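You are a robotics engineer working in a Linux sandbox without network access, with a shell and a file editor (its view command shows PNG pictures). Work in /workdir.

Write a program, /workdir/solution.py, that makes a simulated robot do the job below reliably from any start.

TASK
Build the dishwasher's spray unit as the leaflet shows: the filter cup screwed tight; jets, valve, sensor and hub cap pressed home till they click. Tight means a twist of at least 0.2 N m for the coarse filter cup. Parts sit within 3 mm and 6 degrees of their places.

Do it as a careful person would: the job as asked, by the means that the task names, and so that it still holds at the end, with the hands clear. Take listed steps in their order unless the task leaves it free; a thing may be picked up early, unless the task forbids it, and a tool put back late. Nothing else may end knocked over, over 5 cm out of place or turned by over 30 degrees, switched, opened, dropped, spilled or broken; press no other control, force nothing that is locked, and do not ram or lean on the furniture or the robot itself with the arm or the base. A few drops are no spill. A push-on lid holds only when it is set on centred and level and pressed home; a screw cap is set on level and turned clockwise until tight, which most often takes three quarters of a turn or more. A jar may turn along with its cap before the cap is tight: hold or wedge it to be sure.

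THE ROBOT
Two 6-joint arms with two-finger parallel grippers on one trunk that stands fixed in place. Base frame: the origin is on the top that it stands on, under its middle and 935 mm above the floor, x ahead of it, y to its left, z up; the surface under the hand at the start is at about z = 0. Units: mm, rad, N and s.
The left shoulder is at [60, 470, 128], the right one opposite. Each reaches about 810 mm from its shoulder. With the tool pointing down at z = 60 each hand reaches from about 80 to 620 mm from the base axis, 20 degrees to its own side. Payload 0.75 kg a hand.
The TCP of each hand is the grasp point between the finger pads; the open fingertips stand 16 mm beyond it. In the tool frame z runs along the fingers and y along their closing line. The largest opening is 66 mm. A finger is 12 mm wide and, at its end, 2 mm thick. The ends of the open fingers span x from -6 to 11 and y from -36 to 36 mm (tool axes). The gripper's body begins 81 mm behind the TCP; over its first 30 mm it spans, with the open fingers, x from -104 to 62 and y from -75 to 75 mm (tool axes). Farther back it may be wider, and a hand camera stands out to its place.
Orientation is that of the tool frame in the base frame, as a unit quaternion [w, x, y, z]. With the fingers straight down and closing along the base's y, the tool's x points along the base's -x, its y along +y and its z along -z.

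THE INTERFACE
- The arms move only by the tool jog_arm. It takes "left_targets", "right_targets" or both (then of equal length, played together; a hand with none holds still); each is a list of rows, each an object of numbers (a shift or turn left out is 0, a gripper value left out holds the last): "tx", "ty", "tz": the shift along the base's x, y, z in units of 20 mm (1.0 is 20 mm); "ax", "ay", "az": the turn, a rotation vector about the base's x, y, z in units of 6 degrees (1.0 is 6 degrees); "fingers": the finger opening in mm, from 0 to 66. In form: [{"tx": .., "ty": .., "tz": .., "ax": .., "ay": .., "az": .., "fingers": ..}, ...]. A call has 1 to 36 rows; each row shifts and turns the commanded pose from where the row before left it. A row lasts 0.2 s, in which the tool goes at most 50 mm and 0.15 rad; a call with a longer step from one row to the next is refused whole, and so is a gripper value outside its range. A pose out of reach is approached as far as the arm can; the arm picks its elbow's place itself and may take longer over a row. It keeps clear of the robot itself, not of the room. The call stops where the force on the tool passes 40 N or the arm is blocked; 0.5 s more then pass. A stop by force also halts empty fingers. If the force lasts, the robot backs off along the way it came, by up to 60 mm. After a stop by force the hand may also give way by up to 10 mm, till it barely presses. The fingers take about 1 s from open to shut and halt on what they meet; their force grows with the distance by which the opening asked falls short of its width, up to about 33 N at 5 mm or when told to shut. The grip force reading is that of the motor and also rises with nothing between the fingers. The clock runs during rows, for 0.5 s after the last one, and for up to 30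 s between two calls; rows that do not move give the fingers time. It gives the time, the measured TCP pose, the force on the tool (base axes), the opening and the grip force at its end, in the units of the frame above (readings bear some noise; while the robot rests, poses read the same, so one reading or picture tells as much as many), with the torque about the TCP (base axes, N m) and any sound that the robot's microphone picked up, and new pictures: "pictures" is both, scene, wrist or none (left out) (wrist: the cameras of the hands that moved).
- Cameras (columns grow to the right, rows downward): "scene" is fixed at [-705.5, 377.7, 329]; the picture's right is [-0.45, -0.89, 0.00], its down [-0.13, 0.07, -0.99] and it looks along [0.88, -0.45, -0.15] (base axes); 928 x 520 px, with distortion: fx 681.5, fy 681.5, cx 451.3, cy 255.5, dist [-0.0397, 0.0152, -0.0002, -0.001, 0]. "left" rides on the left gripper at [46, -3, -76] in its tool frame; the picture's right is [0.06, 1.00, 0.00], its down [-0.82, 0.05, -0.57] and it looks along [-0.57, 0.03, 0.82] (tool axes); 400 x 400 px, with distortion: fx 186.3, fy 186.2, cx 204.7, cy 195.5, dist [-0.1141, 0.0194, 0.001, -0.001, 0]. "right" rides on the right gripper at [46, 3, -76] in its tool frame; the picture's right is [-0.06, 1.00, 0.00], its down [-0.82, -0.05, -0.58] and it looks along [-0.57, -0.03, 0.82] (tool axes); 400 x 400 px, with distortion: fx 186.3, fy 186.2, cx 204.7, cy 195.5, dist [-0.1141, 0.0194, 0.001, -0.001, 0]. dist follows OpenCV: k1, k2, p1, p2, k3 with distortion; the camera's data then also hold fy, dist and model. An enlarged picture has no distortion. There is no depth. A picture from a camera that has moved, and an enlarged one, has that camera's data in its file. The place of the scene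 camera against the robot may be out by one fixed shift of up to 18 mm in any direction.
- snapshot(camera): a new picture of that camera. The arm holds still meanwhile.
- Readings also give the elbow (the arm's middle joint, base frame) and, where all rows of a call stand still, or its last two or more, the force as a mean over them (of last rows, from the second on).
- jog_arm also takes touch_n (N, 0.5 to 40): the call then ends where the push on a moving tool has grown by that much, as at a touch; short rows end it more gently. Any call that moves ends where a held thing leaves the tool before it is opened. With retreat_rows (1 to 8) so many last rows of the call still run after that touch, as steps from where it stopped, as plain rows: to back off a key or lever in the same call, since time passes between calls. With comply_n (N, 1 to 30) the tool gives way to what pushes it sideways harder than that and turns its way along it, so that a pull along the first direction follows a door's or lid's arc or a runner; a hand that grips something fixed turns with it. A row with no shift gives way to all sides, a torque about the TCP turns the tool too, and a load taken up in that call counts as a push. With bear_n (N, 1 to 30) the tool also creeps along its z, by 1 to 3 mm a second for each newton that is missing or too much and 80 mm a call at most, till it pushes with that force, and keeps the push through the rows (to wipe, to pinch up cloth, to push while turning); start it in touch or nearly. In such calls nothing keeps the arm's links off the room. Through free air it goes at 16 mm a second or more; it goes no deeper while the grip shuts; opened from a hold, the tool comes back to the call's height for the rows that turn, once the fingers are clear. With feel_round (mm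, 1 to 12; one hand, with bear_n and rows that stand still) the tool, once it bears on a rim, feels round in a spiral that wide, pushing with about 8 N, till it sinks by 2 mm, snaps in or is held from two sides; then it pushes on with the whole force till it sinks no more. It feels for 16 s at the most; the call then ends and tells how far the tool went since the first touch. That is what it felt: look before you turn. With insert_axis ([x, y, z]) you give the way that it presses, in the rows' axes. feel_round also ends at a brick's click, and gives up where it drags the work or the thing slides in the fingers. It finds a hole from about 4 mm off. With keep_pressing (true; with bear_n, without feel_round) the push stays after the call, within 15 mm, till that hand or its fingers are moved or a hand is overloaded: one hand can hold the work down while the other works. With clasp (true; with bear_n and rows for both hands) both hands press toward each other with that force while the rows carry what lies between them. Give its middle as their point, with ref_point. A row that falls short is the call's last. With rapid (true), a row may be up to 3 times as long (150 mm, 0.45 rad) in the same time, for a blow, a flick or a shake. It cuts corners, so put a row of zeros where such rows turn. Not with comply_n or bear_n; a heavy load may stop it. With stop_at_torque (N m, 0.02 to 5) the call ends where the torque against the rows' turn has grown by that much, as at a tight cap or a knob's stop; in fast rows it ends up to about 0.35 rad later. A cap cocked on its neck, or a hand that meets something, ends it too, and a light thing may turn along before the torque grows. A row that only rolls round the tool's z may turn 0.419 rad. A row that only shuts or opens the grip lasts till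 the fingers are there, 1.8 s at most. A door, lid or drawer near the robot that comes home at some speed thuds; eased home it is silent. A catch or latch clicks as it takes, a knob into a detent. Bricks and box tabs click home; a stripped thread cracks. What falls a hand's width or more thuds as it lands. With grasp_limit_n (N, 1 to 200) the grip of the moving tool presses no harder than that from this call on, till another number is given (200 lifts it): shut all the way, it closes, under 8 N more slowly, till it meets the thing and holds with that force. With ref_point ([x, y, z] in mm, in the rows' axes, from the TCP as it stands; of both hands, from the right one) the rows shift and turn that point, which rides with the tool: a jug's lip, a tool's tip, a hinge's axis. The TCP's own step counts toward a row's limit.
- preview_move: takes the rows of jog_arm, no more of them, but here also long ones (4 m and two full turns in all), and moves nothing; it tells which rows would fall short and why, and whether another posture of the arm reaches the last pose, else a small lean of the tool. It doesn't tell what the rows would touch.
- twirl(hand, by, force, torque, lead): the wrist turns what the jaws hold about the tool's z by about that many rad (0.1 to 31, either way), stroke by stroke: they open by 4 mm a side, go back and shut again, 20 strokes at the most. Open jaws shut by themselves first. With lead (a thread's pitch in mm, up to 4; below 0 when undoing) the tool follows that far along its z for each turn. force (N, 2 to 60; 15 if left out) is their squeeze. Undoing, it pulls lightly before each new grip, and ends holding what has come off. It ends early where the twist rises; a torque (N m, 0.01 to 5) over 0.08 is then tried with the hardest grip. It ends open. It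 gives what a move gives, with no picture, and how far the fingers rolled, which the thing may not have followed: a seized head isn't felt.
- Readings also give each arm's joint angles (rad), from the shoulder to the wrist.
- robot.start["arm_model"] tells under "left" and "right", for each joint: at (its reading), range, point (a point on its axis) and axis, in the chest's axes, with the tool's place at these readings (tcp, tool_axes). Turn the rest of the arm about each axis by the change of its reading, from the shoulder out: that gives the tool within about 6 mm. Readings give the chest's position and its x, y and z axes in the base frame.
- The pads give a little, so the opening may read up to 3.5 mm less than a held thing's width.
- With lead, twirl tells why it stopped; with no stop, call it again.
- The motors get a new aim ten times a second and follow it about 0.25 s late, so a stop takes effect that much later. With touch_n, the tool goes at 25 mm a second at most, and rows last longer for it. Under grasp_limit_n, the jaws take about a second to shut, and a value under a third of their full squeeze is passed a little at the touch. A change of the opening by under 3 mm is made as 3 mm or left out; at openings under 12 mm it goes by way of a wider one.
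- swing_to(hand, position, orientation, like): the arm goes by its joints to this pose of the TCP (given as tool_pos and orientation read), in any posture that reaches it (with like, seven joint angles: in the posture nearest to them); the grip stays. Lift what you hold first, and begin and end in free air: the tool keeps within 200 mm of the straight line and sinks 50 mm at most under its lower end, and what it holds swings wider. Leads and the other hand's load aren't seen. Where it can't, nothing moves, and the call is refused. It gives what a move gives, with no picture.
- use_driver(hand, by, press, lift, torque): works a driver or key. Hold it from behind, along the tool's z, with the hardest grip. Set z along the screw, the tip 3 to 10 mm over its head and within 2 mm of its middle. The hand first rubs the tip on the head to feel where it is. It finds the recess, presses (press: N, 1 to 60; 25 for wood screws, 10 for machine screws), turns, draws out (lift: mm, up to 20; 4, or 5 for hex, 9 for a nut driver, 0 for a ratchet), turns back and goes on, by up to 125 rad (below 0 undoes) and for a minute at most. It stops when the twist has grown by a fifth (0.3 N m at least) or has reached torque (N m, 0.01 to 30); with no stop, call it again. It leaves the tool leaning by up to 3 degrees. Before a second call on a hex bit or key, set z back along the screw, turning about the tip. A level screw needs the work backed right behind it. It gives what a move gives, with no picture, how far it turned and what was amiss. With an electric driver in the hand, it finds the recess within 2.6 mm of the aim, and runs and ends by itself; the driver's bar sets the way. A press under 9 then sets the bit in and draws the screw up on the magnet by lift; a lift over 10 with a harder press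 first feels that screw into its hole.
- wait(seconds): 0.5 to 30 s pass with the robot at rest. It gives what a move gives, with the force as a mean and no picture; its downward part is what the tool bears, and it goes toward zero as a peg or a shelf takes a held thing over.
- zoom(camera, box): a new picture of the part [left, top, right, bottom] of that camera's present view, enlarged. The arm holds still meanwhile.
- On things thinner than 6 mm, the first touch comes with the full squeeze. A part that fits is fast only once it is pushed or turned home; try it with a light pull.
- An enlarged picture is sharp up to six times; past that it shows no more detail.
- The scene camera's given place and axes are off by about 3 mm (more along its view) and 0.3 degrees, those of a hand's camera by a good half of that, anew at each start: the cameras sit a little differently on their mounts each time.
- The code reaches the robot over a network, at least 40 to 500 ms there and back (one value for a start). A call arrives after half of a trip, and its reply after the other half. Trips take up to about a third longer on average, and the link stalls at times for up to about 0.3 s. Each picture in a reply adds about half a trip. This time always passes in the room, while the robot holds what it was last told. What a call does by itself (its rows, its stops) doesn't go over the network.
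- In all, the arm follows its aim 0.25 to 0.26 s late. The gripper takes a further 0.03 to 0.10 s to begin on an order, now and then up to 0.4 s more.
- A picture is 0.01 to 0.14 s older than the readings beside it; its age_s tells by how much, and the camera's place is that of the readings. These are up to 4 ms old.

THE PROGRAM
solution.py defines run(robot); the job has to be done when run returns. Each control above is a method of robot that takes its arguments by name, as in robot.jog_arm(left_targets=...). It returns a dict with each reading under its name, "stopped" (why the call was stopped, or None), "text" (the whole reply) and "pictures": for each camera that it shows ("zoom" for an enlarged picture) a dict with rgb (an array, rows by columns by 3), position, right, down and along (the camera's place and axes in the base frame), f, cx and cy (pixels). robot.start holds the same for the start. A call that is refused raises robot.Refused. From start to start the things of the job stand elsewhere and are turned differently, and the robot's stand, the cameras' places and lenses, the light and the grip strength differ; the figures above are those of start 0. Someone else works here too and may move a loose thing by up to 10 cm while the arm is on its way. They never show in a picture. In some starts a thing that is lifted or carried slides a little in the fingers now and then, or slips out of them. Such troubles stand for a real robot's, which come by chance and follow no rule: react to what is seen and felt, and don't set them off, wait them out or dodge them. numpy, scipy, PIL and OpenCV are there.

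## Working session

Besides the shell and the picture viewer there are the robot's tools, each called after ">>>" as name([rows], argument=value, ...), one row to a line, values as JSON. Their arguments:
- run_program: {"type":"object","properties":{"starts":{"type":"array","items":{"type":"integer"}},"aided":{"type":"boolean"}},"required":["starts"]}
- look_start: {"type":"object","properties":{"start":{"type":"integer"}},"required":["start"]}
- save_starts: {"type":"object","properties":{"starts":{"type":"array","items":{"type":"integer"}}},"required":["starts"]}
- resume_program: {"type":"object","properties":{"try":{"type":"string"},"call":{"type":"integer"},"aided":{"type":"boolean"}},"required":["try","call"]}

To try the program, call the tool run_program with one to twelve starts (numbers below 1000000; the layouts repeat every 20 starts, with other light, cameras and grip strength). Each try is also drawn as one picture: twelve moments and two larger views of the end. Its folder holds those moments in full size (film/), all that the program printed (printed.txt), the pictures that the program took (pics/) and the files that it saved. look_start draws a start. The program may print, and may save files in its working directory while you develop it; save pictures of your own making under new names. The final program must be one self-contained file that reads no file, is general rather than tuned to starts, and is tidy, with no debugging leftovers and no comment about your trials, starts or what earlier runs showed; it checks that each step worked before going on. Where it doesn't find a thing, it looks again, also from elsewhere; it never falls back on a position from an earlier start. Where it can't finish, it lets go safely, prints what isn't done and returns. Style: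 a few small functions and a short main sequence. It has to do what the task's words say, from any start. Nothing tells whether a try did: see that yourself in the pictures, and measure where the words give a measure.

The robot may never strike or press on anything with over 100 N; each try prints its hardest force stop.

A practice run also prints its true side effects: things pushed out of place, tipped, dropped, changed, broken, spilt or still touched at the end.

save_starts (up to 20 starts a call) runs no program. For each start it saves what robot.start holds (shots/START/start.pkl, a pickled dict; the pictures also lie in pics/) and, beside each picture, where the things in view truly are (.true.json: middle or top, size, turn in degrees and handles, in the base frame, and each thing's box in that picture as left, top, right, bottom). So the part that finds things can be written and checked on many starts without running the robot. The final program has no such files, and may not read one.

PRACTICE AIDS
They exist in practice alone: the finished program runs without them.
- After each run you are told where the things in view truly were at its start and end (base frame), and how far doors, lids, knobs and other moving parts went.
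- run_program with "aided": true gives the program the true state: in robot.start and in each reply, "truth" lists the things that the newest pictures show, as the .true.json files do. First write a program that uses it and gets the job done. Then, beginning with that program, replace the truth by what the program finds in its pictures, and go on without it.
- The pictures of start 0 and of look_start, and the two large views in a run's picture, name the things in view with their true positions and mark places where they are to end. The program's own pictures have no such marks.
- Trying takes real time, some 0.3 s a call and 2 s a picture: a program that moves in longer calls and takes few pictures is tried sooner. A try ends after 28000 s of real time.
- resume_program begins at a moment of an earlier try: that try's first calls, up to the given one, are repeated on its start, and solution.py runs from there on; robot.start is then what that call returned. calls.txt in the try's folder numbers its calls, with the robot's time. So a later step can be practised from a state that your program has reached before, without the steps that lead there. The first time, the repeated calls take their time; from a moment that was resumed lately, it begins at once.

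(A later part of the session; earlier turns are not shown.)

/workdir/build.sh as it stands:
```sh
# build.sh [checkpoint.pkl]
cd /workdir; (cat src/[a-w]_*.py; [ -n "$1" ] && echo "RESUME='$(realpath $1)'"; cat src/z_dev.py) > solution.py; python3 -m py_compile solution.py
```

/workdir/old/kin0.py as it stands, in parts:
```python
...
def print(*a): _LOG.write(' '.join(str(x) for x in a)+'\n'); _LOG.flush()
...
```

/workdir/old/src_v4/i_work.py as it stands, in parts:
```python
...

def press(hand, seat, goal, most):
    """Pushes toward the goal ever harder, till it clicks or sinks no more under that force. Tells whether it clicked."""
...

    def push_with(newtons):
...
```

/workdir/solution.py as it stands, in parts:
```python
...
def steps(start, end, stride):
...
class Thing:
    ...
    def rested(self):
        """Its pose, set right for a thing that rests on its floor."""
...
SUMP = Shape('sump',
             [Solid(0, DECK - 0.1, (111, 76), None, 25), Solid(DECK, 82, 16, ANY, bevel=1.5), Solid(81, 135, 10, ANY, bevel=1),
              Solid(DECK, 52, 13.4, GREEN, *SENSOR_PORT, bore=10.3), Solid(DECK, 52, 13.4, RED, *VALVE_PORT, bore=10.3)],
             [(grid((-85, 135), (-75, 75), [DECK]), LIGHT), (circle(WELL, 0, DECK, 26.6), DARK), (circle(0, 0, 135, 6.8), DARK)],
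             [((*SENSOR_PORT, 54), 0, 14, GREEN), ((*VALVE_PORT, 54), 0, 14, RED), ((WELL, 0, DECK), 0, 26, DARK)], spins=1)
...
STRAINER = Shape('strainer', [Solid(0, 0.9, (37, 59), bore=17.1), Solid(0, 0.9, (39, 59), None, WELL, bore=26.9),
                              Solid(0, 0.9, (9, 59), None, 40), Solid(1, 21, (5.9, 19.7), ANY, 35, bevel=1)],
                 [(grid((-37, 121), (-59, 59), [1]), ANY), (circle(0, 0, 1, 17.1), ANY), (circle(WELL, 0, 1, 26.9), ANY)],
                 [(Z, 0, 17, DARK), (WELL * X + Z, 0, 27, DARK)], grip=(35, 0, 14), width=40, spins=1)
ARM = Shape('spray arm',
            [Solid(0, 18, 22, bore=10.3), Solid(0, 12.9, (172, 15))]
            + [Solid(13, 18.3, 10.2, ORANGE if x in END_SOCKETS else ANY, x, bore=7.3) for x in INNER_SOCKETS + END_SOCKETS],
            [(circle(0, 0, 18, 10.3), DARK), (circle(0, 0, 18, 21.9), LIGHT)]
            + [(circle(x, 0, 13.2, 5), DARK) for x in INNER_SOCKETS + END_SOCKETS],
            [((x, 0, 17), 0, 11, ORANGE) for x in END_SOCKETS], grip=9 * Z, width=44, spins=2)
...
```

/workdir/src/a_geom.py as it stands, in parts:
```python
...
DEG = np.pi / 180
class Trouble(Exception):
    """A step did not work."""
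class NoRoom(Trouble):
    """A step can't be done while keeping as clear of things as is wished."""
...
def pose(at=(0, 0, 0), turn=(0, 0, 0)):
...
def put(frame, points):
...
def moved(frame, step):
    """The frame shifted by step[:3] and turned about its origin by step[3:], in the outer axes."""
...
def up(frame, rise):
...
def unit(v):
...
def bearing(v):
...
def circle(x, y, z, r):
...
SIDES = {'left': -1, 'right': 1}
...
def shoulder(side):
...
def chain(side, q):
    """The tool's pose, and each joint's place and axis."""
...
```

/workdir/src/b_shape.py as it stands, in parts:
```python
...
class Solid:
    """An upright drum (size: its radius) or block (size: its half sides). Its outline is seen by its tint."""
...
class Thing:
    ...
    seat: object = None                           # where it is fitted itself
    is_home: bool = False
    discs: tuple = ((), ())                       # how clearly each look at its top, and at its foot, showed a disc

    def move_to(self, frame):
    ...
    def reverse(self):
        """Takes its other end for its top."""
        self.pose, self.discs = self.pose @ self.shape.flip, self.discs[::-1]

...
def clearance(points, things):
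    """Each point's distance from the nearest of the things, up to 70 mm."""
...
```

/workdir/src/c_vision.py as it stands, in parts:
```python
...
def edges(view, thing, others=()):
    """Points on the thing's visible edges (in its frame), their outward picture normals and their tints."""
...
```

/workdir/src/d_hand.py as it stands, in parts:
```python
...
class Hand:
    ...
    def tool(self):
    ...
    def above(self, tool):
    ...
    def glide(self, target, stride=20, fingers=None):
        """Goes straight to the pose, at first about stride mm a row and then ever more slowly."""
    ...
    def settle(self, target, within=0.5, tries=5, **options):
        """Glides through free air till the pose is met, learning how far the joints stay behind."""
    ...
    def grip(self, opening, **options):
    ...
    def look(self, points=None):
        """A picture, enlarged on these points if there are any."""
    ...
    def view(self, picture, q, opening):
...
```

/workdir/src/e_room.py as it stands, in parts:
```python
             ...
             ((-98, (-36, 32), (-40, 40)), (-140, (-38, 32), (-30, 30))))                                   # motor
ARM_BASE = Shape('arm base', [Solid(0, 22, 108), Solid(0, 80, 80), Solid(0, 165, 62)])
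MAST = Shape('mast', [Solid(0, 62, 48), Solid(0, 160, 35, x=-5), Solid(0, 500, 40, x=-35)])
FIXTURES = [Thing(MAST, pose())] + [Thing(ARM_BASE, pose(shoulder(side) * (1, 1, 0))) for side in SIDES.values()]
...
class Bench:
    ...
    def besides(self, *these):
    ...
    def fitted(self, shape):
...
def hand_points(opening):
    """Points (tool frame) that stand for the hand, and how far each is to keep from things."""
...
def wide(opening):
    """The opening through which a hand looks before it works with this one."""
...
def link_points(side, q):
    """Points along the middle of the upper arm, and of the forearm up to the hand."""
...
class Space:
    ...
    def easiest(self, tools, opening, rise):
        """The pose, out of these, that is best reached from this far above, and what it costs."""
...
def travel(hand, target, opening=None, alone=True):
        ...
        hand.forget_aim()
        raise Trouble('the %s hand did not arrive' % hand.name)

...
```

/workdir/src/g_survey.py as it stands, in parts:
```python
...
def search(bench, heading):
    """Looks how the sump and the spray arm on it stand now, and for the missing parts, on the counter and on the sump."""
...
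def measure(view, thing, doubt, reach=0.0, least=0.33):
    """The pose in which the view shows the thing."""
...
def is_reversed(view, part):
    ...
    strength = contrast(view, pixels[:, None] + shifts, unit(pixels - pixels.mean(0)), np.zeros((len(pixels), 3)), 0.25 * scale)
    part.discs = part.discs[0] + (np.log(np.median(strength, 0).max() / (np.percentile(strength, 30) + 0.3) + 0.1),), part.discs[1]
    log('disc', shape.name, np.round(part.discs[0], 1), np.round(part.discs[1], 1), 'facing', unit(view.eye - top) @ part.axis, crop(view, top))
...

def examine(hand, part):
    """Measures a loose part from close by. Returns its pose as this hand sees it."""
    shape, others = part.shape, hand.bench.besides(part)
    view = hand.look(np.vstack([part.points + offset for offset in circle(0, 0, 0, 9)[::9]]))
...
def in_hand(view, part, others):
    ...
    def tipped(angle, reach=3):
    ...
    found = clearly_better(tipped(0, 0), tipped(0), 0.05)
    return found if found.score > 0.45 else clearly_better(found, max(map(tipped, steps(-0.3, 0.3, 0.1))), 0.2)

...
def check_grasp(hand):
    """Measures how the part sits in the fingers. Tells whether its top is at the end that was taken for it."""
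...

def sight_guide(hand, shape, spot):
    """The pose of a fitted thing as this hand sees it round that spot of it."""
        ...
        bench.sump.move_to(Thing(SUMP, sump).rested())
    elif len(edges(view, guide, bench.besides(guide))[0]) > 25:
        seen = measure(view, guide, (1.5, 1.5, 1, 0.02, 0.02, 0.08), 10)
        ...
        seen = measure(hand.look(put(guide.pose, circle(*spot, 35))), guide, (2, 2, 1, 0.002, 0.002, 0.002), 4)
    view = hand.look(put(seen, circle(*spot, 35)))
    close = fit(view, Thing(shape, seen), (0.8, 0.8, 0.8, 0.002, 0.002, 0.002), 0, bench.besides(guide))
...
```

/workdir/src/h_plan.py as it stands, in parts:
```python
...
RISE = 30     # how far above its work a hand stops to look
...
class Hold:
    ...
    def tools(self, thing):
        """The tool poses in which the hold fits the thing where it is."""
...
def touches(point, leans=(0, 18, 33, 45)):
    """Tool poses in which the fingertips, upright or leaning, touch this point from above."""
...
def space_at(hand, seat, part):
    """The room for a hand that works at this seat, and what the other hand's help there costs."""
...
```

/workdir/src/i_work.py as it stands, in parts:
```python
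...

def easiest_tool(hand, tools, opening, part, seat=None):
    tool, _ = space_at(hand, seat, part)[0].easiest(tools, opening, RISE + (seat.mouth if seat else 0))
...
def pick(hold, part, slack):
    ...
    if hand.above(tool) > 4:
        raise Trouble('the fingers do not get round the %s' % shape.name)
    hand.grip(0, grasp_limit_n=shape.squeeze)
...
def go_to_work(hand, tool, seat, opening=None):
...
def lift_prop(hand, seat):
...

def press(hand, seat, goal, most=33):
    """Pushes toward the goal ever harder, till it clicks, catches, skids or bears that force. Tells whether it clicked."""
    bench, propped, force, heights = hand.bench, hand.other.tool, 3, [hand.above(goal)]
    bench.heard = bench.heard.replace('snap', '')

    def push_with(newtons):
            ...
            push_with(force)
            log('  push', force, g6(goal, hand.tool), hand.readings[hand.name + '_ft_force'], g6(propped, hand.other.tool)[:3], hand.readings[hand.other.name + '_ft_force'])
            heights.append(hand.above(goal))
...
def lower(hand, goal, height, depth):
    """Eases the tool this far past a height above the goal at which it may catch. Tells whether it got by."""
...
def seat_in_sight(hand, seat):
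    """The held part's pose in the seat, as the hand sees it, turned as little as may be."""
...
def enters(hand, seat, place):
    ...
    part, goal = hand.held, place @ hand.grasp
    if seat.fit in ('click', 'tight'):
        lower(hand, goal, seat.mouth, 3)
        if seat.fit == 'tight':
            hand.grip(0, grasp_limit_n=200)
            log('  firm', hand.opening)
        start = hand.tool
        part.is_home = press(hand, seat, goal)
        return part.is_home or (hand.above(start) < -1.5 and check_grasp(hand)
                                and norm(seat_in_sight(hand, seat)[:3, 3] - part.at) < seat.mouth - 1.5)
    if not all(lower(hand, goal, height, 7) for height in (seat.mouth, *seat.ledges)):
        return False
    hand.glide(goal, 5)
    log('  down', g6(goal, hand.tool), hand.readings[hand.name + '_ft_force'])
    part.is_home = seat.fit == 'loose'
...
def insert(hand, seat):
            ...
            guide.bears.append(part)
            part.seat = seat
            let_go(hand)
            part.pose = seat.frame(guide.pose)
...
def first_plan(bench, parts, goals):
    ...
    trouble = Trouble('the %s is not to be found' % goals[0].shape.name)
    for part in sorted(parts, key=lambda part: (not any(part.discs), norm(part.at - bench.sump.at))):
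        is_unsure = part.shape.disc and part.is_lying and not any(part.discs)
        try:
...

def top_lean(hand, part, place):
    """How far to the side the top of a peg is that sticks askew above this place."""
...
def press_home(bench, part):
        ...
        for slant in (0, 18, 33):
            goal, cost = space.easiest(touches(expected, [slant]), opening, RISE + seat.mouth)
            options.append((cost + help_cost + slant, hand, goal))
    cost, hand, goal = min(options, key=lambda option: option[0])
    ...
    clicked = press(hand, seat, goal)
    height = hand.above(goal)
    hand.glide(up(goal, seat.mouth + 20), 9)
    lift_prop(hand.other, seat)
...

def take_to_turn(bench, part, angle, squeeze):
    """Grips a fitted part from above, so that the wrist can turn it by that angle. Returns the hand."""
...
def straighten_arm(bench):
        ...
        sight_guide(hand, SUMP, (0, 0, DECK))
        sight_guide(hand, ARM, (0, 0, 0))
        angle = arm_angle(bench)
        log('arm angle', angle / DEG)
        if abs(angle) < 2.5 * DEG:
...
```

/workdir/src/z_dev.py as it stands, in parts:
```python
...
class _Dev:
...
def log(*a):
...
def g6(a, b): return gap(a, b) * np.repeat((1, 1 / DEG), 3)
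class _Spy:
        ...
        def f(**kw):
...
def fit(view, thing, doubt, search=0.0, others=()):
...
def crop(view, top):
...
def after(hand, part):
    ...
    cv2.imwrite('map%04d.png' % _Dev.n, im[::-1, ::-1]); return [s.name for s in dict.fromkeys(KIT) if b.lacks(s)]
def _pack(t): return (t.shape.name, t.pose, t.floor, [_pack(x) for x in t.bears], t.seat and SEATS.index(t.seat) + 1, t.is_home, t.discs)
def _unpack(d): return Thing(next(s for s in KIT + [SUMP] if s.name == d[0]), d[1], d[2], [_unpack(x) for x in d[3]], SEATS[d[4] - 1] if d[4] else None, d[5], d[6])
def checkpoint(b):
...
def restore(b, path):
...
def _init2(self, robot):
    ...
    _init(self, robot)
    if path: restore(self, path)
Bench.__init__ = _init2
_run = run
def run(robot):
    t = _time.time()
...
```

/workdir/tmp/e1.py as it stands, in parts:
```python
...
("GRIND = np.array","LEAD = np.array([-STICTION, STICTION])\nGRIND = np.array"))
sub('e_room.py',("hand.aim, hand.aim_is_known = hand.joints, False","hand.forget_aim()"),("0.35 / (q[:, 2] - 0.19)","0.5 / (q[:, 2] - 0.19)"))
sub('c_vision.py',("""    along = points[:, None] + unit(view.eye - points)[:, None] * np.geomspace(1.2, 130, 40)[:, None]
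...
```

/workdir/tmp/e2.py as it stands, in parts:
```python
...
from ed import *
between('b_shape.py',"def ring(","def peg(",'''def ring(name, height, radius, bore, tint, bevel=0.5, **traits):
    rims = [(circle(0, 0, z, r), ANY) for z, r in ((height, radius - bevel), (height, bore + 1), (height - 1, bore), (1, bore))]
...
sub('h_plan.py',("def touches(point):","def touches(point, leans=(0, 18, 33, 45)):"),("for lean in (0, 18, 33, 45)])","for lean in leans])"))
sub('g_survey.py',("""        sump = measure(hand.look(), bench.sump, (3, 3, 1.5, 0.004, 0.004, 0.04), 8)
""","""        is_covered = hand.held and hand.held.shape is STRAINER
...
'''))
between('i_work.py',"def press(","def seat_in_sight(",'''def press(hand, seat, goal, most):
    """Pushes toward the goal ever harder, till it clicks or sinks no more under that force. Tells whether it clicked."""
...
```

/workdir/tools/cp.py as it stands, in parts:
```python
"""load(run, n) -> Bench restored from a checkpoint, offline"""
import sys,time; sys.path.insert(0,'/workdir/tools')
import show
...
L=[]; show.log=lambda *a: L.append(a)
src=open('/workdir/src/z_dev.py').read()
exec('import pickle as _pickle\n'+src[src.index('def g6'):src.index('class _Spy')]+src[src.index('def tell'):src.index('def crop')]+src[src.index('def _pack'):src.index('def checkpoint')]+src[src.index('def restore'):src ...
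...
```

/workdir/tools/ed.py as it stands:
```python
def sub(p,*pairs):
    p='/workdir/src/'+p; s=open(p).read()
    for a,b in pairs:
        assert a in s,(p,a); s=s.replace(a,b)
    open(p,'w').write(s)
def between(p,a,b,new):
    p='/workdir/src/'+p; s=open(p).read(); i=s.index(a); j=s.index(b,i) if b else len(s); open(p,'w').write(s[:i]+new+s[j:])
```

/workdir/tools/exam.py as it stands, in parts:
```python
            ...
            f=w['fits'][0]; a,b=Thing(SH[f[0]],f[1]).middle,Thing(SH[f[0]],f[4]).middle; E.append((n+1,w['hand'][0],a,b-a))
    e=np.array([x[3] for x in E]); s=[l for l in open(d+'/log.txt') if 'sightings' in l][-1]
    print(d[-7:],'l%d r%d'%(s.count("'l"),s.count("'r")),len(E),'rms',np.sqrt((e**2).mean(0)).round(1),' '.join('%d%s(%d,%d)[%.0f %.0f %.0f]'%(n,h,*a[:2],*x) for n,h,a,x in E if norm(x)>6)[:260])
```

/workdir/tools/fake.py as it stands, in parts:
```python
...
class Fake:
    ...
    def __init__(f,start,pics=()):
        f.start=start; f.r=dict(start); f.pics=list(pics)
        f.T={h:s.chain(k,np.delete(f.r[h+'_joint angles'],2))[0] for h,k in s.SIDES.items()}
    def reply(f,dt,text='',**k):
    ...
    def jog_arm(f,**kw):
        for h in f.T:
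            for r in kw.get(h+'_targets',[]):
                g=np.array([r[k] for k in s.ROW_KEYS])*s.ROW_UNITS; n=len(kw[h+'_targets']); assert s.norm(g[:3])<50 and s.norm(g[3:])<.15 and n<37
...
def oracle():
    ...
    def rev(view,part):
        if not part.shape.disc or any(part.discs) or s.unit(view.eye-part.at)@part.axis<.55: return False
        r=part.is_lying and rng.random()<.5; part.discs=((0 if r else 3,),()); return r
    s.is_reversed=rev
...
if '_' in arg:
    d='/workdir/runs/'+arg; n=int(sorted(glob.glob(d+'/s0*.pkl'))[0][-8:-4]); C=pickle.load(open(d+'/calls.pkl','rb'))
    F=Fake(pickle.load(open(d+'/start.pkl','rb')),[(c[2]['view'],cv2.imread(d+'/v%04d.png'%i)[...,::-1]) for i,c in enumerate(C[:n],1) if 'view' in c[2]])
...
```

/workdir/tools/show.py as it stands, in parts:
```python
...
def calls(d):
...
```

```bash
cd /workdir && python3 - <<'EOF'
import sys,re; sys.path.insert(0,'tools')
from ed import *
between('i_work.py',"    if seat.fit in ('click', 'tight'):\n        lower","    if not all(lower(",'''    if seat.fit == 'tight':
        lower(hand, goal, seat.mouth, 3)
        press(hand, seat, goal, 6)
        return check_grasp(hand) and norm((seat_in_sight(hand, seat)[:3, 3] - part.middle)[:2]) < 2
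    if seat.fit == 'click':
        lower(hand, goal, seat.mouth, 3)
        start = hand.tool
        part.is_home = press(hand, seat, goal)
        return part.is_home or (hand.above(start) < -1.5 and check_grasp(hand)
                                and norm(seat_in_sight(hand, seat)[:3, 3] - part.at) < seat.mouth - 1.5)
''')
sub('b_shape.py',("    is_home: bool = False\n","    is_home: bool = False\n    hinge: np.ndarray = None                      # the line through the fingers that pushed it last, about which it may have tipped\n"))
sub('i_work.py',("            part.seat = seat\n","            part.seat, part.hinge = seat, hand.tool[:3, 1]\n"),
("""            goal, cost = space.easiest(touches(expected, [slant]), opening, RISE + seat.mouth)
""","""            tools = touches(expected, [slant])
            rights_it = (abs(tools[:, :3, 1] @ part.hinge) < 0.4) | (seat.fit != 'tight')
            goal, cost = space.easiest(tools[rights_it], opening, RISE + seat.mouth)
"""),("    height = hand.above(goal)\n","    height, part.hinge = hand.above(goal), goal[:3, 1]\n"))
EOF
for a in "37 700 712" "38 586 590" "39 117 119" "39 200 208" "40 192 246" "41 161 163" "43 362 364" "46 452 454" "47 204 230" "47 674 677" "47 1010 1017"; do set -- $a; echo -n "#$1 "; ./rg 028_start$1 $2 $3 'cand|disc|close |TROUBLE|push|===|FITTED|PRESSED|again' 62 | paste -sd'|' | cut -c1-620; done;  python3 tools/show.py k=0.55 '028_start37:' 712 '028_start38:' 590 '028_start39:' 119 '028_start41:' 163 '028_start43:' 364 '028_start46:' 454 '028_start47:' 677 204-209 '028_start40:' 236-241
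```

```text
#37 712 see wash jet 0.24 62
#38 587 prop left [-0.2 0.2 0.4 0.1 0.1 0 ]|589 see wash jet 0.63 59|589 in hand [0.6 0.1 -0.9 0 -0.5 0 ]|590 see spray arm 0.29 30 [-0.2 0 -0.3 0.1 -0.1 0.8]
#39 119 see valve 0.01 80 [-0.1 -0.1 0 0 0 -0.1]
#39 200 plan strainer 1.20 (402,-387,up) > R18 > seat0|202 see strainer 0.83 238 [0 -0.1 0.1 0 0 0 ]|204 at grasp [-0.5 -0.1 0.3 0 0 0.2]|205 grip 39.10 33.00|207 see strainer 0.88 230|207 in hand [-0.1 0.6 0.4 -0.1 -0.1 0.1]|207 plan strainer 0.74 R18 > seat0|208 * jog_arm stopped in row 10 (right hand): the held thing l
#40 194 at grasp [0.1 0 2.8 0 0 -0.1]|195 grip 55.80 32.10|197 see filter cup 0.62 53|197 in hand [2.7 0.2 2.8 -0.1 0 -0.2]|197 plan filter cup 1.01 R39 > seat0|198 * jog_arm stopped in row 6 (right hand): the held thing le|235 found 14 []|235 plan filter cup 2.47 (219,-418,152) > R52 > seat0|237 see filter cup 0.77 76 [0 0 0 0 0 -0.]|242 at grasp [0.1 -1.1 4.2 -0.4 0.1 0.1]
#41 163 see valve 0.01 80 [0.1 0 0 0 0 0.3]
#43 362 plan bearing ring 0.46 (230,-394,up) > R0 > seat0|364 see bearing ring 0.12 346 [0 0 0 0 0 -0.]
#46 452 plan bearing ring 0.43 (235,-464,up) > R0 > seat0|454 see bearing ring 0.09 358 [0 0 0 0 0 -0.]
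#47 205 see filter cup 0.83 64 [0 0 0 0 0 0.]|210 at grasp [0.4 0.6 8.1 0.1 0.1 -0.1]|214 plan filter cup 2.41 (225,-373,-100) > R52 > seat0|216 see filter cup 0.70 82 [0 0 0 0 0 -0.]|221 at grasp [1 1 15.2 0.2 0.6 0.1]
#47 674 prop right [0.1 0.5 0.1 0.1 0 0.1]|676 see wash jet 0.61 61|676 in hand [0.1 0 0 0 0 0 ]|677 see spray arm 0.29 37 [0.1 1 0.2 -0.3 -0.1 -1.8]
#47 1011 at grasp [-0.2 -0.1 -0.2 0 0.1 0.1]|1012 grip 12.50 32.40|1014 see drive jet 0.69 77|1014 in hand [0 0.4 0 0 0.1 0.1]|1014 plan drive jet 10.36 L90 > (110,135,-59) > R52 > seat155|1016 see drive jet 0.71 77|1016 in hand [0 0 0 0 0.3 -0.1]|1017 * jog_arm stopped in row 6 (left hand): the held thing le
```

View /workdir/tmp/a.png

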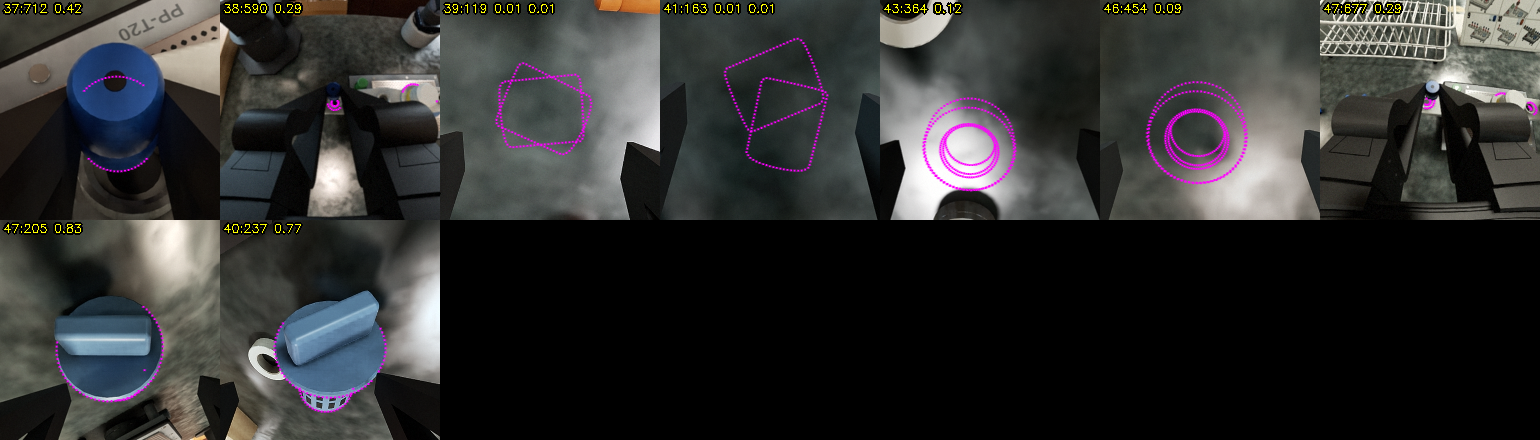

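```bash
cd /workdir && cat > tools/selfgap.py <<'EOF'
"""selfgap.py GLOB : hand-to-own-arm distance against the miss of each glide/travel"""
import sys; sys.path.insert(0,'/workdir/tools')
from cp import *
rows=[]
for d in sorted(glob.glob('/workdir/runs/'+sys.argv[1])):
    bad={int(l.split()[0]) for l in open(d+'/log.txt') if 'not arrive' in l or 'get round' in l}
    for n,c in enumerate(calls(d),1):
        for h,sd in SIDES.items():
            if c[0]=='jog_arm' and h+'_targets' in c[1]:
                q=np.delete(c[2][h+'_joint angles'],2); T=chain(sd,q)[0]
                if norm((T[:3,3]-shoulder(sd))[:2])>300: continue
                P=hand_points(66)[0]; u,f=link_points(sd,q); D=cKDTree(np.vstack([u,f[:-5]])).query(put(T,P))[0]; B=clearance(put(T,P),FIXTURES); g=c[2].get('glide')
                rows.append((min(D.min()-45,B.min()),d[-2:],n,h[0],n in bad,'link %.0f'%D.min(),P[D.argmin()].round(),'base %.0f'%B.min(),P[B.argmin()].round(),(put(T,P[B.argmin()])-shoulder(sd)*(1,1,0)).round(),q[1:5].round(1),g and g['miss'][:3].round(),np.round(c[2][h+'_ft_force'])))
rows.sort(key=lambda r:r[0]); seen=set()
for i,r in enumerate(rows):
    if r[4] or (len(seen)<12 and (r[1],r[2]//12) not in seen): print(i,*r[1:]); seen.add((r[1],r[2]//12))
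EOF
python3 tools/selfgap.py '02[78]*' | tr -s ' ' | sed 's/\. / /g; s/\.\]/]/g; s/\[ /[/g';  ./rg 028_start37 692 712 'cand|disc|see |close |TROUBLE' 230 | sed -E 's/push ([0-9]+) \[([^ ]+ [^ ]+ [^ ]+) .*/p\1 \2/' | paste -sd'|' | cut -c1-600; ./rg 028_start37 713 730 'cand|disc|close ' 60 | paste -sd'|' | cut -c1-500
```

```text
0 31 189 r False link 52 [-75 22 -138] base 70 [-3 33 16] [174 11 131] [0 2.1 -0.1 1.8] None [3 1 -0]
1 41 734 l False link 59 [-75 22 -138] base 70 [-3 33 16] [106 -242 40] [0.4 1.8 -0.2 1.7] None [1 3 1]
2 46 682 r False link 60 [32 30 -140] base 38 [-114 22 -118] [-17 415 159] [0.3 1.7 -0.4 2 ] None [-0 0 -0]
3 41 771 l False link 61 [-38 30 -140] base 70 [-3 33 16] [157 -92 214] [-0.2 2.1 -0.6 1.9] None [1 -3 1]
4 46 698 r False link 63 [32 30 -140] base 38 [-114 22 -118] [-18 415 148] [0.3 1.7 -0.4 2 ] [0 -1 1] [0 3 1]
5 38 853 r False link 63 [32 -30 -140] base 70 [-3 33 16] [207 219 155] [0.2 1.7 0.3 2 ] None [-1 -0 -0]
7 26 537 r False link 64 [32 -30 -140] base 70 [-3 33 16] [64 310 152] [0.2 1.7 0.5 1.9] None [-2 -3 -1]
8 31 192 r False link 65 [-75 22 -138] base 70 [-3 33 16] [166 9 79] [0.1 2.2 -0.1 1.6] None [-2 -1 -0]
10 39 272 r False link 65 [-75 22 -138] base 70 [-3 33 16] [191 93 83] [0.2 2 -0.1 1.7] None [0 0 -1]
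11 39 279 r False link 65 [-75 22 -138] base 70 [-3 33 16] [192 92 82] [0.2 2 -0.1 1.7] [1 1 1] [1 1 -0]
12 29 899 l False link 66 [-75 22 -138] base 70 [-3 33 16] [207 -148 37] [0.4 1.9 -0.3 1.6] None [0 -1 0]
13 26 841 r False link 66 [32 30 -140] base 36 [-114 -22 -118] [-62 399 164] [0.1 1.8 -0.5 1.9] None [-1 -1 -1]
31 43 442 r True link 93 [61 9 -73] base 24 [62 12 -93] [86 1 173] [-0.6 2.6 -0 1.1] None [-3 0 1]
39 43 402 r True link 92 [27 -61 -48] base 25 [16 -51 -18] [105 -11 86] [-0.6 2.7 -0 1.1] None [-1 -0 -1]
52 40 242 r True link 96 [24 -75 -98] base 27 [23 -59 -40] [99 39 91] [-0.2 2.6 -0.5 1.1] [0 -1 4] [-0 1 -1]
90 47 221 r True link 91 [24 75 -98] base 29 [24 75 -98] [90 17 132] [-0.4 2.7 0.6 0.9] [1 1 15] [1 1 -2]
122 47 210 r True link 100 [24 75 -98] base 31 [27 61 -48] [106 34 86] [-0.1 2.6 0.7 1.2] [0 1 8] [-0 -1 -2]
444 47 225 r True link 92 [32 -15 -140] base 70 [-3 33 16] [232 102 231] [-0.4 1.9 -0 1.6] None [1 1 0]
692 prop left [0 0.1 -1.4 0 -0.1 0 ]|694 in hand [-0.2 0 0.3 0 0.1 0.1]|698 above [0 0 0.7 0.1 -0.1 0 ]|699 lower 2.30 [-0.7 -0.6 2.4 -0.2 0 -0.1] [-0.8, -0.9, -0.5]|700 p3 -0.4 -0.7 2.1|701 p6 -0.2 -0.7 2.1|702 p9 -0.2 -0.7 2|703 p12 -0.4 -0.4 1.9|704 p15 -0.2 -0.4 1.7|705 p18 0.1 -0.3 1.6|706 p21 0.6 -0.4 1.5|707 p24 0.6 -0.5 0.4|708 p27 1.1 -0.4 -0.7|709 p30 1.2 -0.4 -0.8|710 p33 2.4 -0.7 -5.6
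718 set down [-0.5 0.4 0 0.1 -0.1 0.3]|721 === step cpu 187|721 plan wash jet 3.26 (156,179,-119) > R52 > seat85|723 see wash jet 0.69 128 [0 0 0 0 0 -0.]|723 plan wash jet 3.26 (151,171,-119) > R52 > seat85|725 see wash jet 0.73 129 [0 0.1 -0.1 0 0 0 ]|728 at grasp [0.5 0.4 0.2 0.1 -0.2 0 ]|729 grip 12.60 33.20
```

```bash
cd /workdir && cat > tools/audit.py <<'EOF'
"""audit.py GLOB : per try: snaps heard, click parts without a snap, largest tilts, cup twist, arm angle"""
import sys,glob,re
import numpy as np
vec=lambda s:[np.array([float(x) for x in m.replace(',',' ').split()]) for m in re.findall(r'\[([^\]]*)\]',s)]
for d in sorted(glob.glob('/workdir/runs/'+sys.argv[1])):
    T=open(d+'/log.txt').read().split('\n'); tilts=[]; mute=[]; tw=[]; ang=None; tip=0
    for l in T:
        m=re.search(r'^ *(\d+).* (FITTED|PRESSED) (sensor|valve|wash jet|drive jet|hub cap) (True|False)',l)
        if m and m[4]=='True': tilts.append((round(float(np.hypot(*vec(l)[0][3:5])),1),m[3].split()[0],m[2][0]+m[1]))
        if m and m[2]=='PRESSED': tip+=1
        if m and m[2]=='PRESSED' and m[4]=='False': mute.append(m[1]+m[3])
        if '  turn ' in l: tw.append(vec(l)[0][2])
        if 'arm angle' in l: ang=l.split()[-1]
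    print(d[-7:],'snaps',sum(l.count('snap') for l in T),'tip',tip,'mute',mute,'twist %.2f/%.2f'%(tw[-1],np.median(tw)) if tw else '','arm',ang,' '.join('%s:%s@%s'%t for t in sorted(tilts)[::-1][:3]))
EOF
python3 tools/audit.py '028*'
```

```text
start36 snaps 11 tip 0 mute [] twist 0.43/0.12 arm 0.81 2.8:wash@F580 2.8:wash@F544 2.8:drive@F750
start37 snaps 11 tip 0 mute [] twist 0.42/0.11 arm 1.25 7.5:wash@F534 2.8:wash@F814 2.7:wash@F587
start38 snaps 11 tip 1 mute [] twist 0.45/0.10 arm -2.26 10.6:wash@F631 3.5:wash@F553 3.5:drive@F933
start39 snaps 11 tip 0 mute [] twist 0.48/0.10 arm 0.92 2.8:wash@F807 2.6:wash@F729 2.1:wash@F671
start40 snaps 2 tip 0 mute [] twist 0.42/0.11 arm None 0.2:valve@F133 0.2:sensor@F105
start41 snaps 10 tip 1 mute ['160sensor'] twist 0.44/0.13 arm -0.66 7.9:wash@F674 2.5:wash@F769 2.1:wash@F732
start42 snaps 2 tip 0 mute [] twist 0.40/0.12 arm None 0.6:valve@F147 0.1:sensor@F117
start43 snaps 11 tip 0 mute [] twist 0.40/0.11 arm 1.21 2.9:drive@F902 2.4:wash@F802 2.2:wash@F753
start44 snaps 11 tip 0 mute [] twist 0.43/0.11 arm 0.49 4.7:valve@F148 3.0:wash@F636 2.9:wash@F721
start45 snaps 11 tip 0 mute [] twist 0.44/0.11 arm 1.83 13.7:wash@F493 8.5:wash@F621 5.3:wash@F564
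start46 snaps 11 tip 0 mute [] twist 0.42/0.09 arm 0.17 3.1:wash@F700 3.0:drive@F1023 2.9:wash@F931
start47 snaps 10 tip 2 mute ['638wash jet'] twist 0.84/0.11 arm -1.61 3.2:wash@F965 3.1:wash@F799 2.6:wash@F888
```

```bash
cd /workdir && P() { python3 tools/pushes.py "028_start$1" | grep -E "^$1 ($2) " | sed -E 's/\|a\([^)]*\) //' | cut -c1-170; }; python3 tools/pushes.py 028_start41 sensor | cut -c1-200; P 47 '6[0-3][0-9]'; P 37 534; P 38 631; P 41 674; P 45 '493|621'; grep -hE "^ *(160|1[23][0-9]) .*(PRESSED|FITTED|in hand)" runs/028_start41/log.txt | tr -s ' ' | cut -c1-120;  grep -hE "^ *(6[0-3][0-9]) .*(PRESSED|FITTED|in hand)" runs/028_start47/log.txt | tr -s ' '| cut -c1-120; python3 tools/show.py k=0.55 '028_start41:' 160 674 '028_start47:' 638 '028_start37:' 534 '028_start38:' 631 '028_start45:' 493 621
```

```text
41 134 F sensor |a(-0.2,0.8) l(0.4,-0.1)4.9 3:3.7 6:2.9 9:-0.2 9:-0.4 12:-0.4 15:-0.4 18:-0.4 21:-1.3 24:-1.4 27:-1.5 30:-1.5 33:-1.6 end(0.5,1.) False tilt 0.9
41 160 P sensor |a(-0.6,0.1) l(-0.6,-1.5)1.7 3:1.7 6:0.1 9:0.1 12:0.1 15:0.1 18:0.1 21:0.1 24:0.1 27:0.1 30:0.1 33:0.1 end(-1.,-0.9) False tilt 0.0
47 603 F wash l(-0.7,-0.2)2.5 3:2.1 6:1.7 9:0.9 12:0.4 15:-0.3 18:-0.7 21:-1.6 24:-2. 27:-2. 30:-5.9 end(5.,-0.2) False tilt 12.9
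47 638 P wash l(0.6,-0.)1.7 3:1.7 6:1.6 9:1.2 12:1.2 15:0.9 18:0.4 21:-0.2 24:-0.2 27:-0.3 30:-0.4 33:-0.6 end(0.6,1.) False tilt 5.6
37 534 F wash l(0.3,-0.9)0.7 3:-0.1 6:-0.4 9:-0.5 12:-0.5 15:-0.5 18:-0.6 21:-1.5 end(-0.1,0.3) True tilt 7.5
38 631 F wash l(0.3,0.2)2.2 3:1.4 6:0.5 9:0.2 12:0. 15:-0.6 end(2.2,0.3) True tilt 10.6
41 674 F wash l(-0.,-0.2)2.2 3:1.4 6:0.6 9:0.4 12:0. 15:-0.8 end(-0.,-1.1) True tilt 7.9
45 493 F wash l(0.3,-0.1)1.4 3:0.9 6:-0.1 9:-0.6 12:-0.8 15:-1. 18:-1.3 21:-1.8 end(0.3,0.7) True tilt 13.7
45 621 F wash l(0.3,0.2)1.7 3:1.4 6:-1. 6:-1.1 9:-1.4 12:-1.5 15:-1.9 18:-2.7 end(-0.5,0.7) True tilt 8.5
 129 289.2 in hand [ 0.4 0.2 0.1 -0.2 0. -0.3]
 134 294.3 FITTED sensor False 0.90 62 [ 0.1 0.2 -0. -0.9 0.2 -0. ] guide 0.80 66 [-0.2 0.4 -0.4]
 160 337.4 PRESSED sensor False -0.10 8.00 0.73 50 [-0.1 0.3 -0.3 0. -0. 0. ] guide 0.72 64 [ 0.1 0.7 -0.2]
 603 1051.8 FITTED wash jet False 0.40 95 [-0.3 -0.3 0.1 -3.7 12.4 -0.2] guide 0.38 60 [ 0.8 0.4 -0.1]
 638 1103.1 PRESSED wash jet False 0.12 7.30 0.37 105 [ 0.8 0.1 0.4 -1.1 -5.5 0.1] guide 0.74 116 [ 0.6 2.1 -1.1]
```

View /workdir/tmp/a.png

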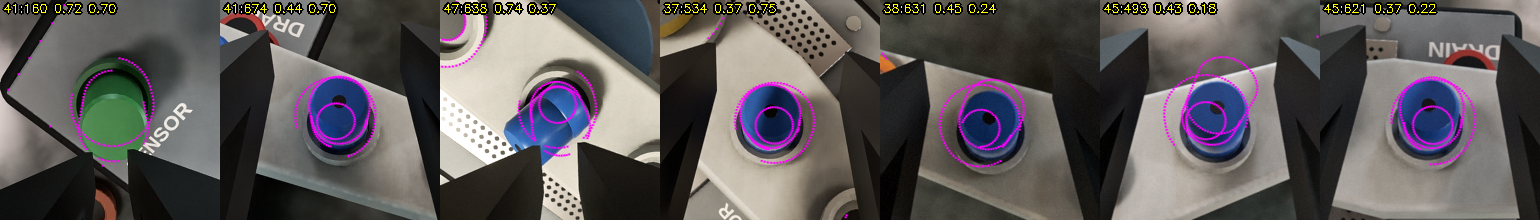

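```bash
cd /workdir; python3 tools/pushes.py '02[78]*' | python3 -c "
import sys,re,collections
D=collections.defaultdict(list)
for l in sys.stdin:
    w=l.split(); f=re.findall(r' (\d+):',l)
    if not f or (w[3]=='hub' and 'False' in l): continue
    D[w[0]].append(w[3][0]+f[-1]+('' if 'True' in l else '!')+('(P%s)'%w[-1] if w[2]=='P' else ''))
for k,v in D.items(): print(k,' '.join(v))"; for d in runs/02[78]*; do echo -n "${d: -2}: "; grep -E "disc sensor" $d/log.txt | tail -1 | sed -E 's/.*sensor //; s/facing.*//' | tr -s ' ' | tr '\n' ' '; done; echo; grep "disc sensor" runs/028_start41/log.txt | awk '{print $1,$NF}' | paste -sd';'; python3 tools/show.py k=0.55 '028_start41:' $(grep "disc sensor" runs/028_start41/log.txt | awk '{print $1}')
```

```text
26 s21 v18 h18 w21 w15 w21 w15 w21 w18 d21 d12
27 s33! s36!(P12.2)
28 s21 v21 h15 w21 w21 w15 w33! w18(P1.9)
29 s24 v21 h27 w24 w24 w21 w15 w21 w15 d15
30 s21 v21
31 s15 v27 h18 w21 w15
32 s15 v21
33 s15 v21 h24 w15 w21 w24 w21 w18 w18 d21 d18
34 s18 v21 h24 w24 w33! w24(P1.6) w15 w24 w21
35 s21 v21
36 s21 v21 h21 w24 w15 w18 w21 w18 w21 d15 d18
37 s18 v24 h18 w21 w21 w21 w15 t33! w18 w18 d18 d21
38 s18 v21 h24 w21 w15 w15 w21 w15 w15 d18! d21(P2.1) d21
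39 s21 v21 h24 w18 w15 w18 w12 w15 w12 d18 d21
40 s18 v24 s27!
41 s33! s33!(P0.0) v27 h15 w15 w18 w15 w12 w24 w15 d21 d15
42 s15 v24 s30!
43 s15 v21 h24 w15 w18 w21 w15 w21 w18 d18 d15
44 s18 v24 h24 w21 w21 w18 w24 w15 w27 d18 d21
45 s24 v21 h18 w21 w18 w15 w18 w15 w21 d21 d21
46 s15 v24 s30! h21 w15 w24 w21 w21 w21 w24 d15 d18
47 s27 v18 h21 w30! w33!(P5.6) w30! w24(P2.2) w18 w15 w15 w18 d24 d15
26: [1.8 2. 2.3] [0.5]  27: [1.4 1.5 2.1 2.3 2.2 2.3] []  28: [1.3 2.3 2.3] []  29: [1.6 1.7 1.9] [0.5]  30: [1.4 1.5 2.1] []  31: [1.1 1.3 2.1] []  32: [2.1 2.2 2.4] [0.5]  33: [3. 1.8 2.6] [0.2]  34: [3.3 3.3 2.4] []  35: [1.6 1.8 2.2] [0.3]  36: [1.7 1.6 2.5] []  37: [2.3 1.2 2.4] []  38: [0.8 1.7 1.1 2. ] [0.5]  39: [0.8 1.1 2.5] [0.5]  40: [2.1 2.6 2.6] []  41: [0.4 0.5 0.7 0.7] [0.4]  42: [1.7 1.4 2.1] [0.2]  43: [1.3 1.4 1.5] []  44: [2.7 2.9 2. ] [0.5]  45: [1.2 2.2 2.2] []  46: [2.4 3. 2.1] [0.4]  47: [0.8 1.5 2. ] [0.3]  
76 0.86;97 0.87;105 0.97;107 0.97;129 0.97
```

View /workdir/tmp/a.png

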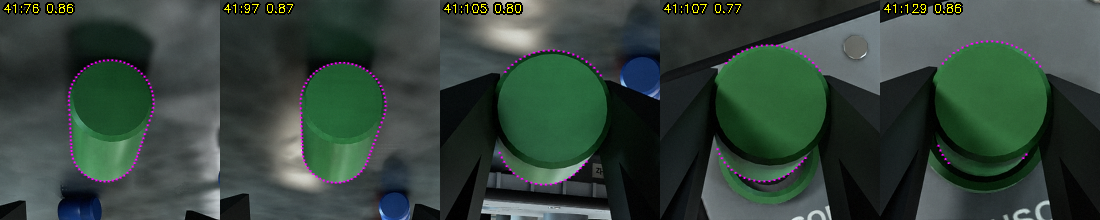

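```bash
cd /workdir && python3 - <<'EOF'
import sys,re; sys.path.insert(0,'tools')
from ed import *
between('i_work.py',"def top_lean(","def take_to_turn(",'''def pressing_pose(bench, part):
    """The hand, and its pose, with which the fingertips best rest on a part in its seat: across its hinge if they can."""
    seat, options = part.seat, []
    for hand in bench.hands:
        space, help_cost = space_at(hand, seat, part)
        for slant in (0, 18, 33):
            tools = touches(part.at + (part.shape.height - 10) * Z, [slant])
            for chosen, extra in (abs(tools[:, :3, 1] @ part.hinge) < 0.4, 0), (..., 25):
                tool, cost = space.easiest(tools[chosen], part.shape.gape(np.eye(4)), RISE + seat.mouth + 10)
                options.append((cost + help_cost + slant + extra, hand, tool))
    cost, hand, tool = min(options, key=lambda option: option[0])
    if cost == np.inf:
        raise NoRoom('no room to press the %s' % part.shape.name)
    return hand, up(tool, 10)


def press_home(bench, part):
    """Squeezes a part that sticks in its seat upright, and presses it home with the fingertips set apart."""
    seat, shape, (hand, goal) = part.seat, part.shape, pressing_pose(bench, part)
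    expected, gape = part.at, shape.gape(np.eye(4))
    go_to_work(hand, up(goal, RISE + seat.mouth), seat, wide(gape))
    goal = moved(goal, put(sight_guide(hand, seat.guide, np.add(seat.at, seat.mouth * Z)), seat.at) - expected)
    hand.settle(up(goal, seat.mouth + 5), 1, 2, stride=10, fingers=gape)
    hand.settle(up(goal, seat.mouth - 3 - shape.height + shape.grip[2] - shape.bite), 0.7, 3, stride=5)
    hand.grip(0, grasp_limit_n=min(shape.squeeze, 15))
    log('  squeezed', hand.opening, g6(goal, hand.tool), 'slant', np.arccos(-goal[2, 2]) / DEG, 'hinge', goal[:3, 1] @ part.hinge)
    hand.grip(gape, grasp_limit_n=200)
    hand.glide(up(goal, seat.mouth + 5), 6)
    hand.grip(shape.width * (0.8 if seat.fit == 'tight' else 0.45))
    lower(hand, goal, seat.mouth, 4)
    clicked = press(hand, seat, goal, 36)
    height, part.hinge = hand.above(goal), goal[:3, 1]
    part.is_home = clicked or seat.fit == 'tight' and abs(height) < 2.5
    hand.glide(up(goal, seat.mouth + 20), 9)
    lift_prop(hand.other, seat)
    log('PRESSED', shape.name, clicked, height, hand.opening, after(hand, part))
    if not part.is_home:
        if height < -2.5:
            bench.fitted(seat.guide).bears.remove(part)
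        raise Trouble('the %s is not home' % shape.name)


''')
sub('i_work.py',("    bench.heard = bench.heard.replace('snap', '')\n",""),("def press(hand, seat, goal, most=33):","def press(hand, seat, goal, most):"),
 ("part.is_home = press(hand, seat, goal)\n","part.is_home = press(hand, seat, goal, GRIP_BEARS * hand.readings[hand.name + '_gripper_force'])\n"),
 ("def easiest_tool(","GRIP_BEARS = 0.85     # the push that a grip bears without slipping, as a share of its squeeze\n\n\ndef easiest_tool("),
 ("(not any(part.discs), norm","(not part.sureness, norm"),("part.is_lying and not any(part.discs)","part.is_lying and not part.sureness"))
sub('b_shape.py',("    discs: tuple = ((), ())                       # how clearly each look at its top, and at its foot, showed a disc\n","    sureness: float = 0                           # how much speaks for the end that is taken for its top\n"),
 ("self.pose, self.discs = self.pose @ self.shape.flip, self.discs[::-1]","self.pose, self.sureness = self.pose @ self.shape.flip, -self.sureness"))
between('g_survey.py',"    part.discs = part.discs[0]","\n\ndef examine",'''    clearness = np.log(np.median(strength, 0).max() / (np.percentile(strength, 30) + 0.3) + 0.1)
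    part.sureness = min(part.sureness + (clearness - 0.95) * (1 if part.is_lying else 3), 1.2)
    log('disc', shape.name, float(clearness), float(part.sureness), 'lying' if part.is_lying else 'up', 'facing', unit(view.eye - top) @ part.axis, crop(view, top))
    return part.sureness < 0
''')
between('g_survey.py',"    elif len(edges(view","    view = hand.look(put(seen",'''    elif (whole := fit(view, guide, (1.5, 1.5, 1, 0.02, 0.02, 0.08), 10, bench.besides(guide))).score * whole.count > 25:
        seen = whole.pose
        log('see', shape.name, whole.score, whole.count, g6(guide.pose, seen))
        guide.move_to(pose(guide.at, bearing(seen[:, 0]) * Z))
    else:
        seen = measure(hand.look(put(guide.pose, circle(*spot, 35))), guide, (2, 2, 1, 0.002, 0.002, 0.002), 5)
''')
sub('e_room.py',("Solid(0, 22, 108), Solid(0, 80, 80), Solid(0, 165, 62)])","Solid(0, 100, 108), Solid(0, 190, 86)])     # as far as the robot keeps its hands off it"))
sub('z_dev.py',("t.is_home, t.discs)","t.is_home, t.hinge, t.sureness)"),("d[5], d[6])","d[5], *(d[6:] if len(d) > 7 else (None, 0.5 * any(d[6]))))"),
 ("    if path: restore(self, path)\n","    if path: restore(self, path)\n    for t in self.things * bool(path):\n        if t.hinge is None: t.hinge = min(self.hands, key=lambda h: norm(h.tool[:3, 3] - t.at)).tool[:3, 1]\n"))
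EOF
sed -i 's/any(part.discs)/part.sureness/; s/part.discs=((0 if r else 3,),())/part.sureness=-1 if r else 1/' tools/fake.py
grep -n "discs" src/[a-w]*.py; python3 - <<'EOF'
import glob,re,collections
import numpy as np
V=collections.defaultdict(list); A=[]
for f in glob.glob('/workdir/runs/02[78]*/log.txt'):
    for l in open(f):
        m=re.search(r'disc (.*?) \[([^\]]*)\]',l)
        if m: V[m[1]].append(float(m[2].split()[-1]))
        m=re.search(r'see spray arm (\S+) (\d+)',l)
        if m: A.append((float(m[1]),int(m[2])))
for k,v in V.items(): print(k,np.histogram(v,[-9,.45,.65,.75,.85,.95,1.05,1.25,1.5,2,9])[0])
A=np.array(A); print([(lo,len(a),a.min(),np.median(a)) for lo,hi in((0,30),(30,45),(45,70),(70,999)) for a in [A[(A[:,1]>=lo)&(A[:,1]<hi),0]]])
EOF
```

```text
sensor [ 7  7  2  3  0  0  5  7 15 37]
valve [ 0  0  0  0  0  0  0  0  0 63]
wash jet [ 19  24   0   0   2   1   0   0   6 312]
drive jet [ 5  6  3  0  0  0  0  0  1 81]
[(0, 16, np.float64(0.0), np.float64(0.7)), (30, 58, np.float64(0.29), np.float64(0.77)), (45, 72, np.float64(0.33), np.float64(0.845)), (70, 168, np.float64(0.38), np.float64(0.67))]
```

```bash
cd /workdir && python3 - <<'EOF'
import sys,re; sys.path.insert(0,'tools')
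from ed import *
sub('g_survey.py',("(clearness - 0.95)","(clearness - 1.07)"),
("max(map(tipped, steps(-0.3, 0.3, 0.1))), 0.2)","max(tipped(0, 7), *map(tipped, steps(-0.3, 0.3, 0.1))), 0.2)"))
between('g_survey.py',"def sight_guide(","    view = hand.look(put(seen",'''def sight_arm(hand, least):
    """The mounted spray arm's pose as this hand sees it. It may have swung on its hub."""
    arm = hand.bench.fitted(ARM)
    seen = measure(hand.look(), arm, (1.5, 1.5, 1, 0.02, 0.02, 0.08), 10, least)
    arm.move_to(pose(arm.at, bearing(seen[:, 0]) * Z))
    return seen


def sight_guide(hand, shape, spot):
    """The pose of a fitted thing as this hand sees it round that spot of it."""
    bench, guide = hand.bench, hand.bench.fitted(shape)
    if shape is ARM:
        try:
            seen = sight_arm(hand, 0.47)
        except Trouble:     # the hand may hide nearly all of it
            seen = measure(hand.look(put(guide.pose, circle(*spot, 35))), guide, (2, 2, 1, 0.002, 0.002, 0.002), 5, 0.42)
    else:
        is_covered = hand.held and hand.held.shape is STRAINER
        sump = measure(hand.look(), bench.sump, (3, 3, 1.5, 0.004, 0.004, 0.003 if is_covered else 0.04), 8)
        seen = sump @ inv(bench.sump.pose) @ guide.pose
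        bench.sump.move_to(Thing(SUMP, sump).rested())
''')
sub('i_work.py',("        sight_guide(hand, ARM, (0, 0, 0))\n","        sight_arm(hand, 0.35)\n"))
sub('z_dev.py',("_run = run\n","""_advance = advance
def advance(b):
    _Dev.steps = getattr(_Dev, 'steps', 0) + 1
    return _Dev.steps > globals().get('STEPS', 999) or _advance(b)
_run = run
"""))
EOF
ls runs/028_start47/s06*; timeout 560 ./smoke 028_start47 028_start40 | tr -s ' ' | cut -c1-150; bash build.sh runs/028_start47/s0603.pkl; echo "STEPS=1" >> solution.py; tail -3 solution.py
```

```text
runs/028_start47/s0603.pkl
runs/028_start47/s0638.pkl
runs/028_start47/s0686.pkl
Not done: sensor, valve, filter tube, strainer, filter cup, hub seal, bearing ring, spray arm, thrust ring, hub cap, wash jet, wash jet, wash jet, was
Not done: sensor, valve, filter tube, strainer, filter cup, hub seal, bearing ring, spray arm, thrust ring, hub cap, wash jet, wash jet, wash jet, was
# 028_start47
 73 123.9 TROUBLE the sensor does not go in
 132 229.4 TROUBLE the sensor does not go in
 191 337.3 TROUBLE the sensor does not go in
 250 447.2 TROUBLE the sensor does not go in
 309 552.7 TROUBLE the sensor does not go in
 368 660.6 TROUBLE the sensor does not go in
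 380 691.4 END real 29 cpu 30
# 028_start40
 62 102.4 TROUBLE the sensor does not go in
 121 212.5 TROUBLE the sensor does not go in
 180 325.8 TROUBLE the sensor does not go in
 239 434.9 TROUBLE the sensor does not go in
 298 546.6 TROUBLE the sensor does not go in
 357 655.9 TROUBLE the sensor does not go in
 369 689.3 END real 13 cpu 14
    finally:
        log('END real %.0f cpu %.0f' % (_time.time() - t, _time.process_time())); _pickle.dump(_Dev.calls, open('calls.pkl', 'wb'))
STEPS=1
```

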